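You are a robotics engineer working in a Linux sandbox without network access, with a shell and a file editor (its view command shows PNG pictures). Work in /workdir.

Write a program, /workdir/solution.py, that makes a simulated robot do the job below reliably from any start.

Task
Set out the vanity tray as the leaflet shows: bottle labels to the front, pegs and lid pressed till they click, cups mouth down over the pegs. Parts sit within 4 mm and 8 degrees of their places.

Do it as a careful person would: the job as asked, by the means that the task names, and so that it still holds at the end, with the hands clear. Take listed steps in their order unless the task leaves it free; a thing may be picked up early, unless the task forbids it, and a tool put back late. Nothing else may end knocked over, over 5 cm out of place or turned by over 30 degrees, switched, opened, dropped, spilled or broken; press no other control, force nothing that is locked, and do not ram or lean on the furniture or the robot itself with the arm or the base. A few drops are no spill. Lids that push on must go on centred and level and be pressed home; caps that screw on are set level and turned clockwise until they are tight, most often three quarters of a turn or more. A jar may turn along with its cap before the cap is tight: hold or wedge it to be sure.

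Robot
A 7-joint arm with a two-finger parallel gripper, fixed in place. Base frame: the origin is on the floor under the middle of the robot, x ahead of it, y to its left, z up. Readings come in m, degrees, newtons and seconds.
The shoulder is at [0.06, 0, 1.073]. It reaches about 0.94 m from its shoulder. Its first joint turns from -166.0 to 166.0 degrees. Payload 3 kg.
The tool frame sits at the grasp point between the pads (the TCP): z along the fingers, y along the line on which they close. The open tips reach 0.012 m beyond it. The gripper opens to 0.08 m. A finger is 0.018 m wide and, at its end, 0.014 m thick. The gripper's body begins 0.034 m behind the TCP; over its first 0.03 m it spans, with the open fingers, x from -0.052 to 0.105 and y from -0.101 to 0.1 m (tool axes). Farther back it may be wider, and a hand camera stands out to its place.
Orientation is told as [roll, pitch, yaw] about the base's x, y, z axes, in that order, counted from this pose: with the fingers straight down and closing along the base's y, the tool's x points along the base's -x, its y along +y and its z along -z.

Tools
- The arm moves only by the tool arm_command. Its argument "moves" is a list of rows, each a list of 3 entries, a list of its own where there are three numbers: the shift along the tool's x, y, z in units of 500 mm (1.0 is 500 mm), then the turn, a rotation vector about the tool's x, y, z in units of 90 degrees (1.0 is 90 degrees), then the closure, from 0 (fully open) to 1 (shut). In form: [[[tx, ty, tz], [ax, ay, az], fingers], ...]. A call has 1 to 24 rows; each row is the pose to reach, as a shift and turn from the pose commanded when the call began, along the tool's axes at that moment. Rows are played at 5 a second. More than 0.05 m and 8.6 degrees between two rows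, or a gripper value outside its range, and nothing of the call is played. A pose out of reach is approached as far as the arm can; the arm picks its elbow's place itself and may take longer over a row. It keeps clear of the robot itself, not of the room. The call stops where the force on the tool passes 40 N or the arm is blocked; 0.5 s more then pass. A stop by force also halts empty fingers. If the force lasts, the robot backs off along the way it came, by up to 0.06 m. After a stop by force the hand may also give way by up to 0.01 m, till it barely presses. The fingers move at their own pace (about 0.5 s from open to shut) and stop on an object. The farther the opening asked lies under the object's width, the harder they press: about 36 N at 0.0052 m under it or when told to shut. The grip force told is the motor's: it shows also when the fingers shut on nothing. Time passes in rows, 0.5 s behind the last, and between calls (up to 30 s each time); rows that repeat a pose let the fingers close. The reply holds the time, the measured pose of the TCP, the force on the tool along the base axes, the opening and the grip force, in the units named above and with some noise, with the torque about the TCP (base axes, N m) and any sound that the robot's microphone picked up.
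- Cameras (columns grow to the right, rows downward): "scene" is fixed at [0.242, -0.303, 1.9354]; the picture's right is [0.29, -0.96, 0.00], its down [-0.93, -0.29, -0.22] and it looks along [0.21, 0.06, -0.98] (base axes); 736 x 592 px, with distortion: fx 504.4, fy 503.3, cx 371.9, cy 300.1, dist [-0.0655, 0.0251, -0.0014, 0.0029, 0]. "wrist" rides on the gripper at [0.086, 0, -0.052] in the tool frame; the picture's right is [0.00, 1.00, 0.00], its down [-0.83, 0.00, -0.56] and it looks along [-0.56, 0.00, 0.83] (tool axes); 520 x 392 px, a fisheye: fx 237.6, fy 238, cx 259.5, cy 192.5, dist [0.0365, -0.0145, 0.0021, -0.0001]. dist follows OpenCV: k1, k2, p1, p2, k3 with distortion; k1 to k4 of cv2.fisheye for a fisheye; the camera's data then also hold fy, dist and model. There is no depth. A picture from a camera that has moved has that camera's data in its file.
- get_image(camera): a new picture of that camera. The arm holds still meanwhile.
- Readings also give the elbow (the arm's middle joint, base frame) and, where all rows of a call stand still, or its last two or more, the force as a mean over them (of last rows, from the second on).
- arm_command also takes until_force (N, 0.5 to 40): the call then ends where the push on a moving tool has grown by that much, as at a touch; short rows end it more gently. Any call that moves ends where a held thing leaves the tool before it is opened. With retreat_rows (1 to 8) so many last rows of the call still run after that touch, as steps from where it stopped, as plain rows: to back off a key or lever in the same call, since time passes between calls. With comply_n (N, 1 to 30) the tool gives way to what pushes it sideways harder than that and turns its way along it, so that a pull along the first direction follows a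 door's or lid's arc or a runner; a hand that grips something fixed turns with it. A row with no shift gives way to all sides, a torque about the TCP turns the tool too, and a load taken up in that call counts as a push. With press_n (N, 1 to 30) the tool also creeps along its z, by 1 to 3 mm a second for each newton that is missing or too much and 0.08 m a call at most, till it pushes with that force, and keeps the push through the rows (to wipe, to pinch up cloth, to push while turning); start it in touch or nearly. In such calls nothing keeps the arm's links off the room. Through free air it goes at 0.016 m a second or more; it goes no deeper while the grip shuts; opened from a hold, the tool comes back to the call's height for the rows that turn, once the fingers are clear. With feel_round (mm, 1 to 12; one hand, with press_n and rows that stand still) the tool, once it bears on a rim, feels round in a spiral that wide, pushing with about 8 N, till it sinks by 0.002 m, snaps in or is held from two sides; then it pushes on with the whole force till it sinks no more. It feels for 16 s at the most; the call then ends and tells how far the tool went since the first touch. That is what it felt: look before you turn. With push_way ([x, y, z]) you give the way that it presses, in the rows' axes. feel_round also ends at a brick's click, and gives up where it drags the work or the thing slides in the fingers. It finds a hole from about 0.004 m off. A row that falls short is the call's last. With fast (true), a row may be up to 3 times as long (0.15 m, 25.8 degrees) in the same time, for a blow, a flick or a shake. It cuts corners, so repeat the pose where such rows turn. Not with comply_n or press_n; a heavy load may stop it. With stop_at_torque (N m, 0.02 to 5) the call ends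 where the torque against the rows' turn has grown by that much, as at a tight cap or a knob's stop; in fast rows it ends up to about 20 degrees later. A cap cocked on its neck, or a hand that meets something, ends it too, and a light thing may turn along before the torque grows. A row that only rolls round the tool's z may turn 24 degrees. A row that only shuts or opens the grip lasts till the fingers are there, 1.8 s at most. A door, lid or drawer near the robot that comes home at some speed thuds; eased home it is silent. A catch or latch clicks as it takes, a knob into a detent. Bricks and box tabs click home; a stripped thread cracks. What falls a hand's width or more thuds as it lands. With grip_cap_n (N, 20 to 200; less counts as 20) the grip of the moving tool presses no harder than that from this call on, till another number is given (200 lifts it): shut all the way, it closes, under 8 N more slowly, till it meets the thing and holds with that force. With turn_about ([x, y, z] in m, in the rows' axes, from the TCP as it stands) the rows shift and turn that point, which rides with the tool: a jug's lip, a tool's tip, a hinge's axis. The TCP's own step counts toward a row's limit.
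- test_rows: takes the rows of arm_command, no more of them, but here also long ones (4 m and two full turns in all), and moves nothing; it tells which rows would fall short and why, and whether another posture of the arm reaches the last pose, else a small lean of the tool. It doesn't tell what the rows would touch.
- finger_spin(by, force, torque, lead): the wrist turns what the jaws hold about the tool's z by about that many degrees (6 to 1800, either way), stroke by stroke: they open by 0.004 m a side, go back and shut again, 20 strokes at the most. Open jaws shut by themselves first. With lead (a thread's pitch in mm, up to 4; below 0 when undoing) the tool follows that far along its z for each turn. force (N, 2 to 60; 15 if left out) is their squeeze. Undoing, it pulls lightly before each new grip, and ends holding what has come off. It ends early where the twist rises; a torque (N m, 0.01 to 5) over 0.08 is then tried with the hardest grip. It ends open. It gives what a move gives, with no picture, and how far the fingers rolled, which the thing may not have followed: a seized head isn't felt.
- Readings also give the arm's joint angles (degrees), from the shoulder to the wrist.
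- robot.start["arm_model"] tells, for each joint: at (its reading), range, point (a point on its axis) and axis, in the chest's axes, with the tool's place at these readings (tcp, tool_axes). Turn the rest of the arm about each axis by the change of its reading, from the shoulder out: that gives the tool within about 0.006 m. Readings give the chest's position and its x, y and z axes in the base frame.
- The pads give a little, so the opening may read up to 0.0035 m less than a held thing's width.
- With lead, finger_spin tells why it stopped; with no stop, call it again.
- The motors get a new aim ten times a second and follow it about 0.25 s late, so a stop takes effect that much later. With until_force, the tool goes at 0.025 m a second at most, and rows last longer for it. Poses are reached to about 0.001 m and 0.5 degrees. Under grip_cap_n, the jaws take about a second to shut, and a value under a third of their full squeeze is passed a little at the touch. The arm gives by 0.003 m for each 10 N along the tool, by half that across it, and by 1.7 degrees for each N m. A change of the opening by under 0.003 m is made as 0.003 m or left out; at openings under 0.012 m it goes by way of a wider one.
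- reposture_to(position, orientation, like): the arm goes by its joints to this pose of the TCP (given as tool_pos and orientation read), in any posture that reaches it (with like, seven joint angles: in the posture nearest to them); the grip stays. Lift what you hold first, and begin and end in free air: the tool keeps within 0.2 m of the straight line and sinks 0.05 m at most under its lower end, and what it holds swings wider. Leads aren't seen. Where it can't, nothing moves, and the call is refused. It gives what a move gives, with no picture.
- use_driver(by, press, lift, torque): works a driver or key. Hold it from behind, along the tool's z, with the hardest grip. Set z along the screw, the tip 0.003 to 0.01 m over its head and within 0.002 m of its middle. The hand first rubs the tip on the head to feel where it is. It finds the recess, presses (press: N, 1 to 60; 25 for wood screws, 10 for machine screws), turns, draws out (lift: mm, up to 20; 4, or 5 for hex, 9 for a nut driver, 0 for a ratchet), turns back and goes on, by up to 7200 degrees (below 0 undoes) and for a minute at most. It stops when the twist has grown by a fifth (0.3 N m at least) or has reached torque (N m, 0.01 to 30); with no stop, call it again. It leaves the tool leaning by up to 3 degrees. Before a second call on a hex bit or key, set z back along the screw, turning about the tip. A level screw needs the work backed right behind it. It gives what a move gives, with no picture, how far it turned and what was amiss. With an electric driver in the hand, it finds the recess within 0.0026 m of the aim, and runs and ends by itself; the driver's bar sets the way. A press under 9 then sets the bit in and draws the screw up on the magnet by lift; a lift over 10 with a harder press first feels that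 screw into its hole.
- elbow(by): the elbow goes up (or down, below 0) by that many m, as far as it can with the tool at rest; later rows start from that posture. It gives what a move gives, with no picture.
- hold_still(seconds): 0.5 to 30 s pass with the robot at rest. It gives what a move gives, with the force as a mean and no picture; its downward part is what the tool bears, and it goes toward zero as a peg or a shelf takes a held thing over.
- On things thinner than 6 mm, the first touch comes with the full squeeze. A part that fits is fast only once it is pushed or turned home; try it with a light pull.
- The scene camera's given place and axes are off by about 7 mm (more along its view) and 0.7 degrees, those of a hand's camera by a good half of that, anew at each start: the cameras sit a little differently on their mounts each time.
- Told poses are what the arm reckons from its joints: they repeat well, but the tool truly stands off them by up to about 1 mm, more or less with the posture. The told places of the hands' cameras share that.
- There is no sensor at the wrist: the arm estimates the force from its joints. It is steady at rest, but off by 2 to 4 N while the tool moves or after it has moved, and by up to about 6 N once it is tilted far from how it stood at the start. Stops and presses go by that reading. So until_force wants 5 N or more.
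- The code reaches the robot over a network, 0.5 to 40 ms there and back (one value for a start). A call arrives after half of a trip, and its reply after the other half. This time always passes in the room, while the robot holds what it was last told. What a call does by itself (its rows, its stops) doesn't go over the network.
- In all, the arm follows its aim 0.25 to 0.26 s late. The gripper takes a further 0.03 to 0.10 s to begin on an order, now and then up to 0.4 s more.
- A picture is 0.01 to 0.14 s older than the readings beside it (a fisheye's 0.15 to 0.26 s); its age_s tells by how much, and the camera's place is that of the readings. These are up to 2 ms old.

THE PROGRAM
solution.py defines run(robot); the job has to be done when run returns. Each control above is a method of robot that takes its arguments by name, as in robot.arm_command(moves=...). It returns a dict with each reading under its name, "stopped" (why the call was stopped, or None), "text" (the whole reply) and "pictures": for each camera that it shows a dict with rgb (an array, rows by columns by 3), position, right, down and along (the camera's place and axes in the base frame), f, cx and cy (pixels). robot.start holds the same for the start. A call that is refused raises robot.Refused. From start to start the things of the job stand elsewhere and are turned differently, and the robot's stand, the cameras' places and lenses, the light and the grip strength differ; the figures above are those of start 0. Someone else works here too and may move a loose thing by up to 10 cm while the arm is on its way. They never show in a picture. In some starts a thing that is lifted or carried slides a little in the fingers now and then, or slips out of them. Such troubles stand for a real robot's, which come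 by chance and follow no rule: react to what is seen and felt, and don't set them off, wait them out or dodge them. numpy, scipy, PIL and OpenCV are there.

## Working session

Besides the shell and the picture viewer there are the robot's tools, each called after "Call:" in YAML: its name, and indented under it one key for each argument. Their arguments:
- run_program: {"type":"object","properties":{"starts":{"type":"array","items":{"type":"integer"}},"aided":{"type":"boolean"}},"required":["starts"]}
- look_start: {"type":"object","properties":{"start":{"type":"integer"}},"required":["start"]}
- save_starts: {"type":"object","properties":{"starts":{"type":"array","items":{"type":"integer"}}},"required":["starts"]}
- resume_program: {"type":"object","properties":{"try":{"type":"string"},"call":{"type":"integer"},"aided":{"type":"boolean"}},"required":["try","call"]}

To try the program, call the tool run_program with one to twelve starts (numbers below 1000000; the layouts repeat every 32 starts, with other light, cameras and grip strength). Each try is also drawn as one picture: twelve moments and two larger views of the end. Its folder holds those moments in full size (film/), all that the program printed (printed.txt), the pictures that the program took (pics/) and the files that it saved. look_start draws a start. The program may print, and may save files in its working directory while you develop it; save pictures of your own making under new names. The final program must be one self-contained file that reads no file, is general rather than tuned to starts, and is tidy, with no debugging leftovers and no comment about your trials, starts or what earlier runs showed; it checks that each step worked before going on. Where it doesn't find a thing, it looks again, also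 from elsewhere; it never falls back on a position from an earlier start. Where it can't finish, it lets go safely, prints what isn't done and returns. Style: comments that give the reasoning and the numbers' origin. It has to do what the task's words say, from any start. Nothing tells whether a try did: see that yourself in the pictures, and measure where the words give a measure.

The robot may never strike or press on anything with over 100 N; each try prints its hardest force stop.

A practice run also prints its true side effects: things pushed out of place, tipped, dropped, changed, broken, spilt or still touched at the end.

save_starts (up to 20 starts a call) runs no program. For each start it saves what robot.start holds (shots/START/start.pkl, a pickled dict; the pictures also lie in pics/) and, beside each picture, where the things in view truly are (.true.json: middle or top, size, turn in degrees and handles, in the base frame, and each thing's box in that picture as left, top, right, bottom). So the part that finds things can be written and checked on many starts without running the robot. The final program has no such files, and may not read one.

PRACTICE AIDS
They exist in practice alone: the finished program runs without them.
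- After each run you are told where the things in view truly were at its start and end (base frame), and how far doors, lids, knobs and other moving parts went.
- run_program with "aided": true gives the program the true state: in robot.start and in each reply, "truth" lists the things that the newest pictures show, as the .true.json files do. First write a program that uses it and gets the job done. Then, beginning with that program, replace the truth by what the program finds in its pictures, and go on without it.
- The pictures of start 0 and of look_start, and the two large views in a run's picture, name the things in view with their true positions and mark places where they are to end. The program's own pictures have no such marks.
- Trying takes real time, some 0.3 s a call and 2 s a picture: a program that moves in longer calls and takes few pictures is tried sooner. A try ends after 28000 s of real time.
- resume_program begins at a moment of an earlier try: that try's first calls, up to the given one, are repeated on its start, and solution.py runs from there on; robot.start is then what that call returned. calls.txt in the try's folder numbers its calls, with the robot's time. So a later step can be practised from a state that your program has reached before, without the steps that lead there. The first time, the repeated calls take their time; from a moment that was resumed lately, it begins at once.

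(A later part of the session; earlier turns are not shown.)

```bash
cd /workdir && ls && ls src dev && wc -l src/*.py && cat src/a_geom.py src/b_view.py
```

```text
bak
dev
pics
runs
shots
solution.py
src
start0
tmp
dev:
bot.py
brief.py
build.sh
calls.py
cam.py
carry.py
common.py
drop.py
dropnotes.sh
ed.py
explore_lib.py
fall.py
hook.py
mont.py
moves.py
only.py
probe.sh
rect.py
rel.py
resume.py
show.py
slides.py
state.py
stats.py
t1.py
t10.py
t11.py
t12.py
t13.py
t14.py
t15.py
t16.py
t17.py
t18.py
t19.py
t2.py
t20.py
t21.py
t22.py
t3.py
t30.py
t31.py
t32.py
t33.py
t34.py
t35.py
t36.py
t37.py
t38.py
t39.py
t4.py
t5.py
t6.py
t7.py
t8.py
t9.py

src:
a_geom.py
b_view.py
c_parts.py
d_find.py
e_arm.py
f_plan.py
g_job.py
z_run.py
   223 src/a_geom.py
   160 src/b_view.py
   264 src/c_parts.py
   419 src/d_find.py
   245 src/e_arm.py
   343 src/f_plan.py
   546 src/g_job.py
     4 src/z_run.py
  2204 total
from dataclasses import dataclass
from functools import cache, cached_property
from itertools import product

import cv2
import numpy as np
from scipy.ndimage import gaussian_filter1d, grey_closing
from scipy.spatial import ConvexHull, Delaunay
from scipy.spatial.transform import Rotation

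MM = 1e-3
DEG = np.pi / 180
UP = np.array([0.0, 0.0, 1.0])


# ----------------------------------------------------------------------------------------------
# Poses, as 4 x 4 matrices
# ----------------------------------------------------------------------------------------------

def pose(position=(0, 0, 0), axes=None):
    T = np.eye(4)
    T[:3, 3] = position
    if axes is not None:
        T[:3, :3] = axes
    return T


def rotation(vector):
    return cv2.Rodrigues(np.asarray(vector, float))[0]


def upright(x, y, z, yaw=0.0):
    return pose((x, y, z), rotation((0, 0, yaw)))


def inverse(T):
    return np.linalg.inv(T)


def transform(T, points):
    return np.asarray(points) @ T[:3, :3].T + T[:3, 3]


def shifted(T, shift):
    return pose(T[:3, 3] + shift, T[:3, :3])


def stepped(step):
    """The pose that a shift and a rotation vector (six numbers) lead to."""
    return pose(step[:3], rotation(step[3:6]))


def nudged(T, step):
    """T after a small shift and turn in the base's axes, about its own origin."""
    return pose(T[:3, 3] + step[:3], rotation(step[3:6]) @ T[:3, :3])


def between(A, B, share):
    """The pose so far along the straight way from A to B."""
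    turn = Rotation.from_matrix(A[:3, :3].T @ B[:3, :3]).as_rotvec()
    return pose(A[:3, 3] + share * (B[:3, 3] - A[:3, 3]), A[:3, :3] @ rotation(share * turn))


def yaw_of(T):
    return np.arctan2(T[1, 0] - T[0, 1], T[0, 0] + T[1, 1])


def lean_of(T):
    return np.arccos(np.clip(T[2, 2], -1, 1))


def lying(T):
    return lean_of(T) > 45 * DEG


def wrap(angle, period=2 * np.pi):
    return (angle + period / 2) % period - period / 2


def unit(vectors):
    return vectors / (np.linalg.norm(vectors, axis=-1, keepdims=True) + 1e-12)


def gap(A, B):
    """Distance and angle between two poses."""
    turn = Rotation.from_matrix(A[:3, :3].T @ B[:3, :3])
    return np.linalg.norm(A[:3, 3] - B[:3, 3]), turn.magnitude()


# ----------------------------------------------------------------------------------------------
# Shapes: convex solids (what hides and what collides) and edges (what a picture shows)
# ----------------------------------------------------------------------------------------------

def circle(radius, z, x=0.0, y=0.0, sides=32):
    angle = np.arange(sides) * 2 * np.pi / sides
    return np.stack([x + radius * np.cos(angle), y + radius * np.sin(angle), np.full(sides, z)], 1)


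def rectangle(length, width, z, x=0.0, y=0.0):
    signs = np.array([[-1, -1, 0], [1, -1, 0], [1, 1, 0], [-1, 1, 0]])
    return signs * [length / 2, width / 2, 0] + [x, y, z]


class Shape:
    """A thing's form. It is built in millimetres and kept in metres, with z up from its foot."""

    def __init__(self):
        self.solids = []                # (corners, face planes) of each convex piece ...
        self.pockets = []               # ... and of each one that is cut out of them
        self.points = np.zeros((0, 3))  # samples on its fixed edges ...
        self.tangents = np.zeros((0, 3))
        self.hollow = np.zeros(0, bool)  # ... and whether they rim a hollow, which looks darker
        self.cones = []                 # round walls, whose outline depends on the viewpoint

    def solid(self, *rings, cut=False):
        corners = np.vstack(rings) * MM
        planes = np.unique(ConvexHull(corners).equations.round(6), axis=0)
        (self.pockets if cut else self.solids).append((corners, planes))
        return self

    def _edge(self, points, tangents, hollow):
        self.points = np.vstack([self.points, points * MM])
        self.tangents = np.vstack([self.tangents, unit(tangents)])
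        self.hollow = np.append(self.hollow, np.full(len(points), hollow))
        return self

    def line(self, a, b, hollow=False, spare=2.5, spacing=3.0):
        """A straight edge. Its ends are spared, since corners are rounded and blurred."""
        a, b = np.array(a, float), np.array(b, float)
        length = np.linalg.norm(b - a)
        if length <= 2 * spare:
            return self
        along = np.linspace(spare, length - spare, int(np.clip(length / spacing, 2, 30)))
        return self._edge(a + np.outer(along / length, b - a), np.tile(b - a, (len(along), 1)), hollow)

    def outline(self, corners, **style):
        for a, b in zip(corners, np.roll(corners, -1, 0)):
            self.line(a, b, **style)
        return self

    def ring(self, radius, z, x=0.0, y=0.0, hollow=False):
        points = circle(radius, z, x, y, int(np.clip(2.2 * radius, 16, 56)))
        return self._edge(points, np.cross(UP, points - [x, y, z]), hollow)

    def box(self, length, width, height, foot=0.0, spare=2.5):
        low, high = rectangle(length, width, foot), rectangle(length, width, height)
        for a, b in zip(low, high):
            self.line(a, b, spare=spare)
        return self.solid(low, high).outline(low, spare=spare).outline(high, spare=spare)

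    def lathe(self, profile, rings=()):
        """A turned body through the given (radius, height) pairs; rings are its visible creases."""
        for (r0, z0), (r1, z1) in zip(profile, profile[1:]):
            if z1 > z0:
                self.solid(circle(r0, z0, sides=20), circle(r1, z1, sides=20))
                if z1 - z0 > 6:
                    self.cones.append(np.array([r0, z0, r1, z1]) * MM)
        for radius, z in rings:
            self.ring(radius, z)
        return self

    def edges(self, eye):
        """Edge samples (points, tangents, hollow) as seen from eye, all in the shape's own frame."""
        points, tangents = [self.points], [self.tangents]
        bearing, reach = np.arctan2(eye[1], eye[0]), np.hypot(eye[0], eye[1])
        for r0, z0, r1, z1 in self.cones:
            # Sight lines graze a cone where cos(angle) = its radius at eye level / the eye's reach.
            level = r0 + (r1 - r0) * (eye[2] - z0) / (z1 - z0)
            if abs(level) < 0.95 * reach:
                share = np.linspace(0.08, 0.92, int(np.clip((z1 - z0) / (3 * MM), 3, 24)))[:, None]
                for angle in bearing + np.arccos(level / reach) * np.array([-1, 1]):
                    out = np.array([np.cos(angle), np.sin(angle), 0])
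                    a, b = r0 * out + z0 * UP, r1 * out + z1 * UP
                    points.append(a + share * (b - a))
                    tangents.append(np.tile(unit(b - a), (len(share), 1)))
        points = np.vstack(points)
        return points, np.vstack(tangents), np.pad(self.hollow, (0, len(points) - len(self.hollow)))

    def entry(self, starts, ends, grow):
        """The share of each segment at which it enters the shape, grown by so much (else inf)."""
        starts = np.broadcast_to(starts, ends.shape)
        span = ends - starts
        way = unit(span)

        def crossings(pieces, grow):
            for corners, planes in pieces:
                middle = corners.mean(0)
                size = np.linalg.norm(corners - middle, axis=1).max() + abs(grow)
                to_middle = middle - starts
                passing = (to_middle ** 2).sum(1) - (to_middle * way).sum(1) ** 2
                near = np.flatnonzero(passing < size ** 2)
                if len(near):
                    rate = span[near] @ planes[:, :3].T
                    room = grow - planes[:, 3] - starts[near] @ planes[:, :3].T
                    cut = room / np.where(rate == 0, 1e-12, rate)
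                    enter = np.maximum(np.where(rate < 0, cut, 0).max(1), 0)
                    yield near, enter, np.minimum(np.where(rate >= 0, cut, 1).min(1), 1)

        first = np.full(len(ends), np.inf)
        for near, enter, leave in crossings(self.solids, grow):
            first[near] = np.minimum(first[near], np.where(enter < leave, enter, np.inf))
        for near, enter, leave in crossings(self.pockets, -grow):
            within = (enter <= first[near]) & (first[near] < leave)
            first[near[within]] = np.where(leave < 1, leave, np.inf)[within]
        return first

    def hides(self, eye, points, grow):
        return np.isfinite(self.entry(eye, points, grow))

    def corners(self):
        return np.vstack([corners for corners, _ in self.solids])

    @cache
    def skin(self, spacing):
        """Points all over the surface, about so far apart."""
        points = []
        for corners, _ in self.solids:
            for a, b, c in corners[ConvexHull(corners).simplices]:
                n = int(max(np.linalg.norm([a - b, b - c, c - a], axis=1)) / spacing) + 1
                i, j = np.array([(i, j) for i in range(n + 1) for j in range(n + 1 - i)]).T / n
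                points.append(a + np.outer(i, b - a) + np.outer(j, c - a))
        points = np.vstack([self.corners()] + points)
        return points[np.unique(np.round(points / spacing), axis=0, return_index=True)[1]]


# ----------------------------------------------------------------------------------------------
# Pictures, and fitting shapes to their edges
# ----------------------------------------------------------------------------------------------

class View:
    """One picture of the hand's camera, with the poses that the tool and the camera had."""

    def __init__(self, picture, tool, mount, opening):
        self.rgb = picture["rgb"].astype(np.float32)
        self.smooth = cv2.GaussianBlur(self.rgb, (0, 0), 0.6)
        self.tool, self.camera = tool, tool @ mount
        self.own = [(PALM, tool), (finger_shape(opening), tool)]    # what of the hand is in the way
        self.focal = np.array([picture["f"], picture.get("fy", picture["f"])])
        self.centre = np.array([picture["cx"], picture["cy"]])
        self.lens = picture["dist"]
        # The brightest fifth of any picture of the work is the white counter.
        some = self.smooth[::4, ::4].reshape(-1, 3)
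        self.white = np.median(some[some.sum(1) >= np.percentile(some.sum(1), 80)], 0)

    @property
    def eye(self):
        return self.camera[:3, 3]

    def pixels(self, local):
        """Pixels of points given in the camera's frame, and whether they are in the picture."""
        x, y, z = local[..., 0], local[..., 1], local[..., 2]
        off_axis = np.sqrt(x * x + y * y) + 1e-9
        angle = np.arctan2(off_axis, z)
        k, a2 = self.lens, angle * angle
        scale = angle * (1 + a2 * (k[0] + a2 * (k[1] + a2 * (k[2] + a2 * k[3])))) / off_axis
        u, v = x * scale * self.focal[0] + self.centre[0], y * scale * self.focal[1] + self.centre[1]
        rows, columns = self.rgb.shape[:2]
        # The fisheye's picture is a disc that goes black a little beyond 59 degrees.
        inside = (u > 3) & (v > 3) & (u < columns - 4) & (v < rows - 4) & (angle < 59 * DEG)
        return np.stack([u, v], -1), inside

    def project(self, points):
        return self.pixels(transform(inverse(self.camera), points))

    def sample(self, pixels, image=None, method=cv2.INTER_LINEAR):
        image = self.smooth if image is None else image
        if pixels.size == 0:
            return np.zeros(pixels.shape[:-1] + image.shape[2:], np.float32)
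        grid = pixels.reshape(len(pixels), -1, 2).astype(np.float32)
        values = cv2.remap(image, grid, None, method, borderMode=cv2.BORDER_REPLICATE)
        return values.reshape(pixels.shape[:-1] + image.shape[2:])

    def tint(self, rgb):
        """Redness, blueness and log(brightness), all against the counter: free of cast and light."""
        level = (np.maximum(rgb, 0) + 6) / (self.white + 6)     # 6 damps the grain in the dark
        top = level.max(-1, keepdims=True)
        return np.concatenate([(level[..., ::2] - level[..., 1:2]) / top, np.log(top)], -1)

    def clear(self, points, others=()):
        """Which points are in the picture with neither the robot nor the other things before them."""
        seen = self.project(points)[1]
        for shape, T, grow in [(s, T, 2 * MM) for s, T in self.own] + [(s, T, MM) for s, T in others]:
            back, index = inverse(T), np.flatnonzero(seen)
            seen[index] = ~shape.hides(transform(back, self.eye), transform(back, points[index]), grow)
        return seen

    def visible_edges(self, shape, T, others=()):
        """The shape's edge samples that show: own points, pixels, normals in the picture, hollow."""
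        eye = transform(inverse(T), self.eye)
        points, tangents, hollow = shape.edges(eye)
        keep = ~shape.hides(eye, points, -0.4 * MM)
        keep[keep] = self.clear(transform(T, points[keep]), others)
        points, tangents, hollow = points[keep], tangents[keep], hollow[keep]
        pixels = self.project(transform(T, points))[0]
        along = unit(self.project(transform(T, points + 0.5 * MM * tangents))[0] - pixels)
        # Rims run anticlockwise seen from above, so this normal points out of the hollow.
        return points, pixels, along[:, ::-1] * [-1, 1], hollow

    def steps(self, pixels, normals, hollow, reach):
        """Seeks a step in colour within reach of each pixel, along its normal: (offset, strength).

        Strength runs from 0 (no more than grain) to 1 (a clear edge)."""
        across = np.arange(-reach - 1, reach + 1.01, 0.5)
        along = normals[:, ::-1] * [1, -1]
        grid = (pixels[:, None, None] + across[:, None, None] * normals[:, None, None]
                + np.array([-1.5, 0, 1.5])[:, None] * along[:, None, None])
        profile = self.sample(grid, method=cv2.INTER_CUBIC).mean(2)
        slope = profile[:, 2:] - profile[:, :-2]
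        size = np.where(hollow[:, None], slope.mean(2), np.sqrt((slope ** 2).mean(2)))
        before, middle, after = size[:, :-2], size[:, 1:-1], size[:, 2:]
        places = across[2:-2]
        merit = np.sqrt(np.maximum(middle, 0)) * np.exp(-0.5 * (places / reach) ** 2)
        merit *= (middle >= before) & (middle > after)
        best = (np.arange(len(pixels)), merit.argmax(1))
        bend = np.minimum(before[best] - 2 * middle[best] + after[best], -1e-6)
        offset = places[best[1]] + np.clip(0.25 * (before[best] - after[best]) / bend, -0.25, 0.25)
        # The grain makes slopes of up to about 1.5 grey levels a pixel.
        strength = np.clip((middle[best] - 1.5) / 4, 0, 1) * (merit[best] > 0)
        return offset, strength

    def confirms(self, shape, T, others=()):
        """How many of the shape's edge samples lie on edges in the picture."""
        _, pixels, normals, hollow = self.visible_edges(shape, T, others)
        offset, strength = self.steps(pixels, normals, hollow, 2)
        return strength[np.abs(offset) < 1].sum()


@dataclass
class Fit:
    step: np.ndarray      # the numbers that were sought
    spread: np.ndarray    # their standard deviations
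    support: float        # the share of the visible edges that the pictures confirm
    count: int            # the number of visible edge samples


def fit_edges(shape, placing, sigma, reaches, others=()):
    """Finds the numbers that lay the shape's edges on those in the pictures.

    placing(numbers) gives a (view, camera pose, shape pose) for each picture; sigma tells how far
    each number may be from zero; reaches are the search widths in pixels, one for each round."""
    sigma = np.array(sigma, float)
    free = np.flatnonzero(sigma > 0)
    step = np.zeros(len(sigma))
    for reach in reaches:
        matches, strengths = [], []
        for view, camera, T in placing(step):
            # Seen from a camera that has moved, the shape is as if it had moved the other way.
            points, pixels, normals, hollow = view.visible_edges(
                shape, view.camera @ inverse(camera) @ T, others)
            offset, strength = view.steps(pixels, normals, hollow, reach)
            matches.append((points, normals, (pixels * normals).sum(1) + offset))
            strengths.append(strength)
        strength = np.concatenate(strengths)

        def misses(numbers):
            return np.concatenate([
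                (view.pixels(transform(inverse(camera) @ T, points))[0] * normals).sum(1) - found
                for (view, camera, T), (points, normals, found) in zip(placing(numbers), matches)])

        miss = misses(step)
        probes = np.diag(0.01 * sigma)[free]
        jacobian = np.stack([(misses(step + probe) - miss) / 0.01 for probe in probes], 1)
        change = np.zeros(len(free))
        for width in np.geomspace(0.6 * reach, max(0.2 * reach, 0.45), 6):
            weight = strength / (1 + ((miss + jacobian @ change) / width) ** 2) ** 2
            # Neighbouring samples err alike, so each counts as if it were 1 pixel uncertain.
            normal = jacobian.T @ (jacobian * weight[:, None]) + np.eye(len(free))
            change = -np.linalg.solve(normal, jacobian.T @ (weight * miss) + step[free] / sigma[free])
        step[free] += change * sigma[free]
    spread = np.zeros(len(sigma))
    spread[free] = np.sqrt(np.diag(np.linalg.inv(normal))) * sigma[free]
    agree = strength * (np.abs(miss + jacobian @ change) < 0.8)
    return Fit(step, spread, agree.sum() / max(len(agree), 1), len(agree))


def fit_pose(shape, T, views, sigma, reaches, others=()):
    """Refines the pose of a shape at rest; sigma is for shifts and turns in the base's axes."""
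    def placing(step):
        moved = nudged(T, step)
        return [(view, view.camera, moved) for view in views]

    fit = fit_edges(shape, placing, sigma, reaches, others)
    return nudged(T, fit.step), fit
```

```bash
cd /workdir && cat src/c_parts.py
```

```text
# ----------------------------------------------------------------------------------------------
# The set. Sizes (mm) and colours were measured on the parts; fronts are towards their own -y.
# ----------------------------------------------------------------------------------------------

COUNTER = 0.74          # the counter's nominal height; the calibration measures it anew
TRAY_TOP, TRAY_FLOOR = 20, 10
CADDY_TOP, CELL_FLOOR = 62, 5
DISH_TOP, DISH_FLOOR = 22, 14
PEG_X = (93.8, 174.4)
BOTTLE_X = (-84.1, -39.1, 5.9, 50.9)
BACK_ROW, FRONT_ROW, SLOT = 40.1, -49.7, (144.1, -54.6)
# The caddy's cells: x, y, length, width.
CELLS = {"yellow carton": (-23.2, -13.4, 42.5, 19), "pink carton": (23.2, -13.4, 42.5, 19),
         "teal kit": (-31.3, 12.6, 28.4, 19.6), "comb": (0, 12.6, 28.4, 15.7),
         "orange kit": (31.3, 12.6, 28.4, 19.6)}


def tray_shape():
    shape = Shape().solid(rectangle(440, 180, 0), rectangle(440, 180, TRAY_TOP))
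    shape.outline(rectangle(438, 179, TRAY_TOP - 0.7), spare=12, spacing=12)
    rounds = [(30, -174, BACK_ROW), (25, 22.9, BACK_ROW)] + [(38.6, x, BACK_ROW) for x in PEG_X]
    levels = (TRAY_FLOOR, TRAY_TOP + 5)
    for radius, x, y in rounds + [(15, x, FRONT_ROW) for x in BOTTLE_X]:
        shape.ring(radius, TRAY_TOP, x, y, hollow=True)
        shape.solid(*(circle(radius, z, x, y, sides=12) for z in levels), cut=True)
    for length, width, x, y in [(102.2, 60.2, -74, BACK_ROW), (84.2, 58.2, -164, FRONT_ROW),
                                (62, 4.7, *SLOT)]:
        shape.outline(rectangle(length, width, TRAY_TOP, x, y), hollow=True, spacing=4)
        shape.solid(*(rectangle(length, width, z, x, y) for z in levels), cut=True)
    return shape


def caddy_shape():
    foot, top = rectangle(99.6, 57.6, 0), rectangle(99.6, 57.6, CADDY_TOP)
    shape = Shape().solid(foot, top).outline(foot, spare=5).outline(top, spare=5)
    for x, y, length, width in CELLS.values():
        shape.outline(rectangle(length, width, CADDY_TOP, x, y), hollow=True)
    return shape


def rack_shape():
    shape = Shape().box(309, 49, 35, spare=5)
    for x in (-45, 12):                             # two cells that stay empty
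        shape.outline(rectangle(41.5, 17.5, 35, x), hollow=True)
    return shape


def on_leaflet(*places):
    """Points of the sheet, which leans back by 30 degrees, from their x and their way up it."""
    return np.array([(x, up * np.cos(60 * DEG), 6.6 + up * np.sin(60 * DEG)) for x, up in places])


def leaflet_shape():
    face = on_leaflet((-210, 0), (210, 0), (210, 300), (-210, 300))
    return Shape().solid(face, rectangle(420, 170, 0, y=83)).outline(face, spacing=12)


def dispenser_shape():
    shape = Shape().lathe([(28.8, 0), (28.8, 115), (25, 127), (16, 138), (16, 152.5), (4, 152.5),
                           (4, 179), (11.7, 179), (11.7, 189.5)],
                          [(28.8, 1), (16, 152.5), (11.7, 179), (11.7, 189.5)])
    shape.solid(rectangle(7.6, 27, 184, y=-23.5), rectangle(1, 27, 187.5, y=-23.5))     # the spout
    for x in (-3.8, 3.8):
        shape.line((x, -11, 184), (x, -37, 184), spacing=1.5)
    return shape


def sign_shape():
    shape = Shape().box(60, 3, 80)
    for x in (-30, 30):     # seen edge on, as it is in the hand, only its ends tell where it is
        for z in (0, 80):
            shape.line((x, -1.5, z), (x, 1.5, z), spare=0.9, spacing=0.7)
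    return shape


def dish_shape():
    shape = Shape().solid(rectangle(82, 56, 0), rectangle(82, 56, DISH_FLOOR))
    for length, width, x, y in [(9, 56, -36.5, 0), (9, 56, 36.5, 0), (82, 9, 0, -23.5), (82, 9, 0, 23.5)]:
        shape.solid(rectangle(length, width, DISH_FLOOR, x, y), rectangle(length, width, DISH_TOP, x, y))
    for length, width, z in [(82, 56, 0), (81.5, 55.5, 21.5), (65, 39, 21)]:
        shape.outline(rectangle(length, width, z), spare=6)
    return shape


@dataclass
class Hold:
    """A way to take a part from above. At yaw 0 the fingers close along its y, the camera at -x."""
    width: float            # of the part between the pads
    tips: float             # how low the finger tips go on it
    yaws: tuple = tuple(range(0, 360, 15))
    x: float = 0
    slack: float = 0        # how far the hand may also be off that place, along the pads
    spare: float = 6        # between each open pad and the part
    cost: float = 0
    final: bool = True      # fit for seating the part, not only for setting it aside
    tilts: tuple = (0, 8, -8, 16, -16, 24, -24, 32, -32, 40, -40, 48, -48, 56, -56)


ACROSS, LENGTHWISE = (0, 180), (90, 270)
ON_SIDE, ON_A_FACE = ((90, 0),), ((90, 90), (90, 0))


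@dataclass(eq=False)
class Kind:
    """What all parts of one sort share."""
    shape: Shape
    period: float           # the turn (degrees) after which its form is the same; 0 if it is round
    core: list              # inner points at which its colour shows from above
    holds: list = ()
    wobble: float = 0       # the planner's cost of standing it on the bare counter
    squeeze: float = 200    # the most that the fingers may press it with (N); 200 is no limit
    dent: float = 0         # if even 20 N would crush it: how far the fingers may press it in
    alike: tuple = (0,)     # the turns (degrees) after which it looks nearly the same from afar
    lies: tuple = ()        # how it can lie once it has fallen over: tipped and spun by so many degrees
    waists: tuple = ()      # the places (mm) along its axis where it can be gripped then ...
    flanks: tuple = ()      # ... and where its colour shows, if a label is at those

    def colour_points(self, T):
        """Where its colour shows when it is at T."""
        points = np.outer(self.flanks or self.waists, UP) if lying(T) and self.waists else self.core
        return transform(T, np.reshape(points, (-1, 3)) * MM)

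    def resting(self, tip=0, spin=0, level=0):
        """Its pose over the origin: spun about its axis, tipped towards x, and borne at this level (mm)."""
        T = pose(axes=rotation((0, tip * DEG, 0)) @ rotation(spin * DEG * UP))
        corners = transform(T, self.shape.corners())
        low, high = corners.min(0), corners.max(0)
        return shifted(T, (-(low[0] + high[0]) / 2, 0, level * MM - low[2]))


def along_x(z, *places):
    return [(x, 0, z) for x in places]


def round_z(radius, z):
    return circle(radius, z, sides=4).tolist()


def turned(profile, rings):
    return Shape().lathe(profile, rings)


TRAY = Kind(tray_shape(), 360, [])
LEAFLET = Kind(leaflet_shape(), 360,        # its colour is that of its darkest pictures
               on_leaflet((100, 36), (145, 36), (190, 36), (-15, 29), (55, 20), (-160, 136)))
RACK = Kind(rack_shape(), 360, along_x(34, -148, -74, -16, 148))
BLOCK = Kind(Shape().box(99.5, 39.5, 20), 180, along_x(20, -42, 0, 42))
PEG = Kind(turned([(4.8, 0), (4.8, 6), (7.8, 6), (7.8, 58.6), (5, 61.8)],
                  [(7.6, 6.2), (7.8, 58.6), (5, 61.8)]), 0,
           along_x(52, -3, 3) + along_x(36, -3, 3), [Hold(16, 42, slack=6)], wobble=4,
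           lies=ON_SIDE, waists=(53, 46, 30))
CUP = Kind(turned([(36, 0), (36, 4), (34.3, 4), (26.3, 85.3)], [(26.3, 85.3), (33.6, 12.5)]), 0,
           round_z(14, 84), [Hold(59, 52, slack=5)], dent=4, lies=((96.8, 0),), waists=(62, 50))
JAR = Kind(turned([(24, 0), (24, 55)], [(24, 0), (23.9, 55)]), 0, round_z(22, 54),
           [Hold(48, 37, slack=6), Hold(48, 44, cost=0.5)], lies=ON_SIDE, waists=(46, 30))
LID = Kind(turned([(16.8, 0), (17, 9), (23.5, 9), (23.5, 12.6), (7.9, 12.6), (7.9, 26.2), (5.9, 28.2)],
                  [(16.8, 0.2), (23.5, 9.1), (23.4, 12.9), (7.9, 26.2), (5.9, 28.2)]), 0,
           round_z(15, 11), [Hold(16, 14.8)], lies=((139, 0),), waists=(10.8,))
CADDY = Kind(caddy_shape(), 360, along_x(CADDY_TOP - 1, -47, -15, 15, 47),
             [Hold(58, 44, ACROSS, slack=20), Hold(58, 52, ACROSS, slack=20, cost=1),
              Hold(58, 44, ACROSS, slack=42, cost=2, final=False)], alike=(0, 180))
CARTON = Kind(Shape().box(39.8, 16, 100, foot=1.5), 180, along_x(100, -12, 0, 12),
              [Hold(16, 80, ACROSS, slack=12), Hold(40, 80, LENGTHWISE, cost=1),
               Hold(16, 90, ACROSS, slack=18, cost=2, final=False), Hold(40, 90, LENGTHWISE, slack=6, cost=2, final=False)],
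              squeeze=20, lies=ON_A_FACE, waists=(88, 70, 55, 40))
KIT = Kind(Shape().box(26, 17, 190, foot=1.5), 180, along_x(190, -6, 6), [Hold(17, 168, ACROSS)], wobble=4, squeeze=20,
           lies=ON_A_FACE, waists=(176, 150, 105, 80, 50))
COMB = Kind(Shape().box(26, 13, 150, foot=1.5), 180, along_x(120, -6, 6), [Hold(13, 131, ACROSS)], wobble=4, squeeze=20,
            lies=ON_A_FACE, waists=(137, 110, 75, 45))
DISPENSER = Kind(dispenser_shape(), 360, round_z(8, 152) + round_z(5, 188),
                 [Hold(23.4, 174, LENGTHWISE), Hold(23.4, 174, (70, 110, 250, 290), cost=0.5)],
                 alike=tuple(range(0, 360, 4)), lies=ON_SIDE, waists=(104, 85), flanks=(7, 116, 130, 146))
DISH = Kind(dish_shape(), 180, along_x(22, -37, -15, 15, 37),
            [Hold(9, 17, LENGTHWISE, x, slack=7, tilts=(0, 8, -8, 16, -16)) for x in (-36.5, 36.5)] + [Hold(56, 8, ACROSS, slack=22)])
SOAP = Kind(Shape().box(52.3, 30.5, 19.5, foot=1.2, spare=5), 180, along_x(20, -16, 0, 16),
            [Hold(54, 9.5, LENGTHWISE, slack=7), Hold(34, 9.5, ACROSS, slack=15),
             Hold(34, 12.5, ACROSS, slack=15, cost=3)])
# A bottle is seated with the camera before its label, so that the label's way can be measured.
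BOTTLE = Kind(turned([(14, 0), (14, 63), (10.4, 67), (10.4, 83.5)], [(13.9, 1.5), (10, 83.5)]), 0, round_z(3, 82),
              [Hold(20, 68, (90,), spare=4), Hold(20, 68, (75, 105), spare=4, cost=0.5),
               Hold(20, 68, (60, 120), spare=4, cost=2), Hold(20, 68, final=False)],
              lies=ON_SIDE, waists=(76, 54), flanks=(76, 70, 12))
SIGN = Kind(sign_shape(), 180, along_x(74, -18, 0, 18), [Hold(3, 62, ACROSS)], wobble=np.inf,
            lies=((90, 90),), waists=(72, 56, 20))


@dataclass(eq=False)
class Thing:
    name: str
    kind: Kind
    colour: tuple = None    # as View.tint gives it
    home: tuple = None      # a part that comes in a holder: the holder's name, and x and z in it
    seat: tuple = None      # what it goes into: that thing's name, and x, y and z of its foot there
    depth: float = 10       # how far its foot goes under the rim of its seat
    turns: tuple = (0,)     # the ways (degrees) that it may face in its seat
    clicks: bool = False    # whether it has to be pressed home ...
    clicked: bool = False   # ... and whether that has been heard
    covers: str = None      # what must be in place under it
    lines: list = ()        # a bottle: the height (mm) and half width (degrees) of each line of print
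    pose: np.ndarray = None
    host: "Thing" = None    # what it stands in now
    seated: bool = False
    failed: tuple = ()      # the grips that led to trouble
    label: np.ndarray = 0   # a bottle: the misfit of each turn of its label, from all pictures so far


@dataclass
class Place:
    """Where a part can stand: in the frame of the thing that holds it, or else on the counter."""
    local: np.ndarray
    host: Thing = None
    depth: float = 0        # how far (m) its foot goes under the host's rim

    @property
    def pose(self):
        return self.local if self.host is None else self.host.pose @ self.local

    def snug(self, kind):
        """Whether a part of this kind has so little play here that it may land on the rim."""
        return self.host is not None and kind not in (CUP, SOAP)


WHITE = (0, -0.02, 0)


def make_things():
    """The furniture, and then the parts in the leaflet's order."""
    any_way, either = tuple(range(0, 360, 15)), (0, 180)

    def on_tray(x, y, z=TRAY_FLOOR):
        return "tray", x, y, z

    def in_caddy(name, kind, colour, home=None):
        return Thing(name, kind, colour, home and ("rack", home, 5),
                     ("caddy", *CELLS[name][:2], CELL_FLOOR), CADDY_TOP - CELL_FLOOR, either)

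    sides = list(zip(("left", "right"), (-25, 25), PEG_X))
    bottles = [("shampoo", (0.35, -0.33, -0.1), [(37.7, 52)]), ("conditioner", WHITE, [(37.5, 50)]),
               ("shower gel", (-0.36, -0.32, -0.4), [(40, 45), (34.5, 21)]),
               ("body lotion", (-0.21, 0.32, -0.2), [(39.7, 28), (34.5, 37)])]
    return {thing.name: thing for thing in [
        Thing("tray", TRAY), Thing("leaflet", LEAFLET, (0.03, -0.06, -0.9)),
        Thing("rack", RACK, (0.2, -0.24, -0.3)), Thing("peg block", BLOCK, (0.19, -0.2, -0.42)),
        *[Thing(f"{side} peg", PEG, (0.2, -0.5, -0.45), ("peg block", home, 14),
                on_tray(x, BACK_ROW, 4), 6, any_way, clicks=True) for side, home, x in sides],
        *[Thing(f"{side} cup", CUP, WHITE, seat=on_tray(x, BACK_ROW), turns=any_way, covers=f"{side} peg")
          for side, _, x in sides],
        Thing("jar", JAR, (-0.1, -0.06, -0.6), seat=on_tray(22.9, BACK_ROW), turns=any_way),
        Thing("lid", LID, (0.2, -0.21, -0.36), None, ("jar", 0, 0, 47.5), 7.5, any_way, clicks=True),
        Thing("caddy", CADDY, (0.01, -0.01, -1.5), seat=on_tray(-74, BACK_ROW)),
        in_caddy("yellow carton", CARTON, (0.08, -0.56, -0.15)),
        in_caddy("pink carton", CARTON, (0.25, 0.05, -0.12)),
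        # With both kits beside it, in the rack or in the caddy, the hand can't get down to the comb.
        in_caddy("orange kit", KIT, (0.37, -0.3, -0.12), home=51),
        in_caddy("comb", COMB, (-0.05, -0.04, -0.7), home=85),
        in_caddy("teal kit", KIT, (-0.5, 0.12, -0.3), home=125),
        Thing("dispenser", DISPENSER, (0.03, -0.07, -1.8), seat=on_tray(-174, BACK_ROW)),
        Thing("dish", DISH, WHITE, seat=on_tray(-164, FRONT_ROW), turns=either),
        Thing("soap", SOAP, (0.12, 0.26, -0.2), None, ("dish", 0, 0, DISH_FLOOR), DISH_TOP - DISH_FLOOR, either),
        *[Thing(name, BOTTLE, colour, seat=on_tray(x, FRONT_ROW), lines=[(49.7, 37), *title, (27, 25)])
          for (name, colour, title), x in zip(bottles, BOTTLE_X)],
        Thing("sign", SIGN, (0.04, -0.07, -0.2), ("rack", -112, 5), on_tray(*SLOT))]}
```

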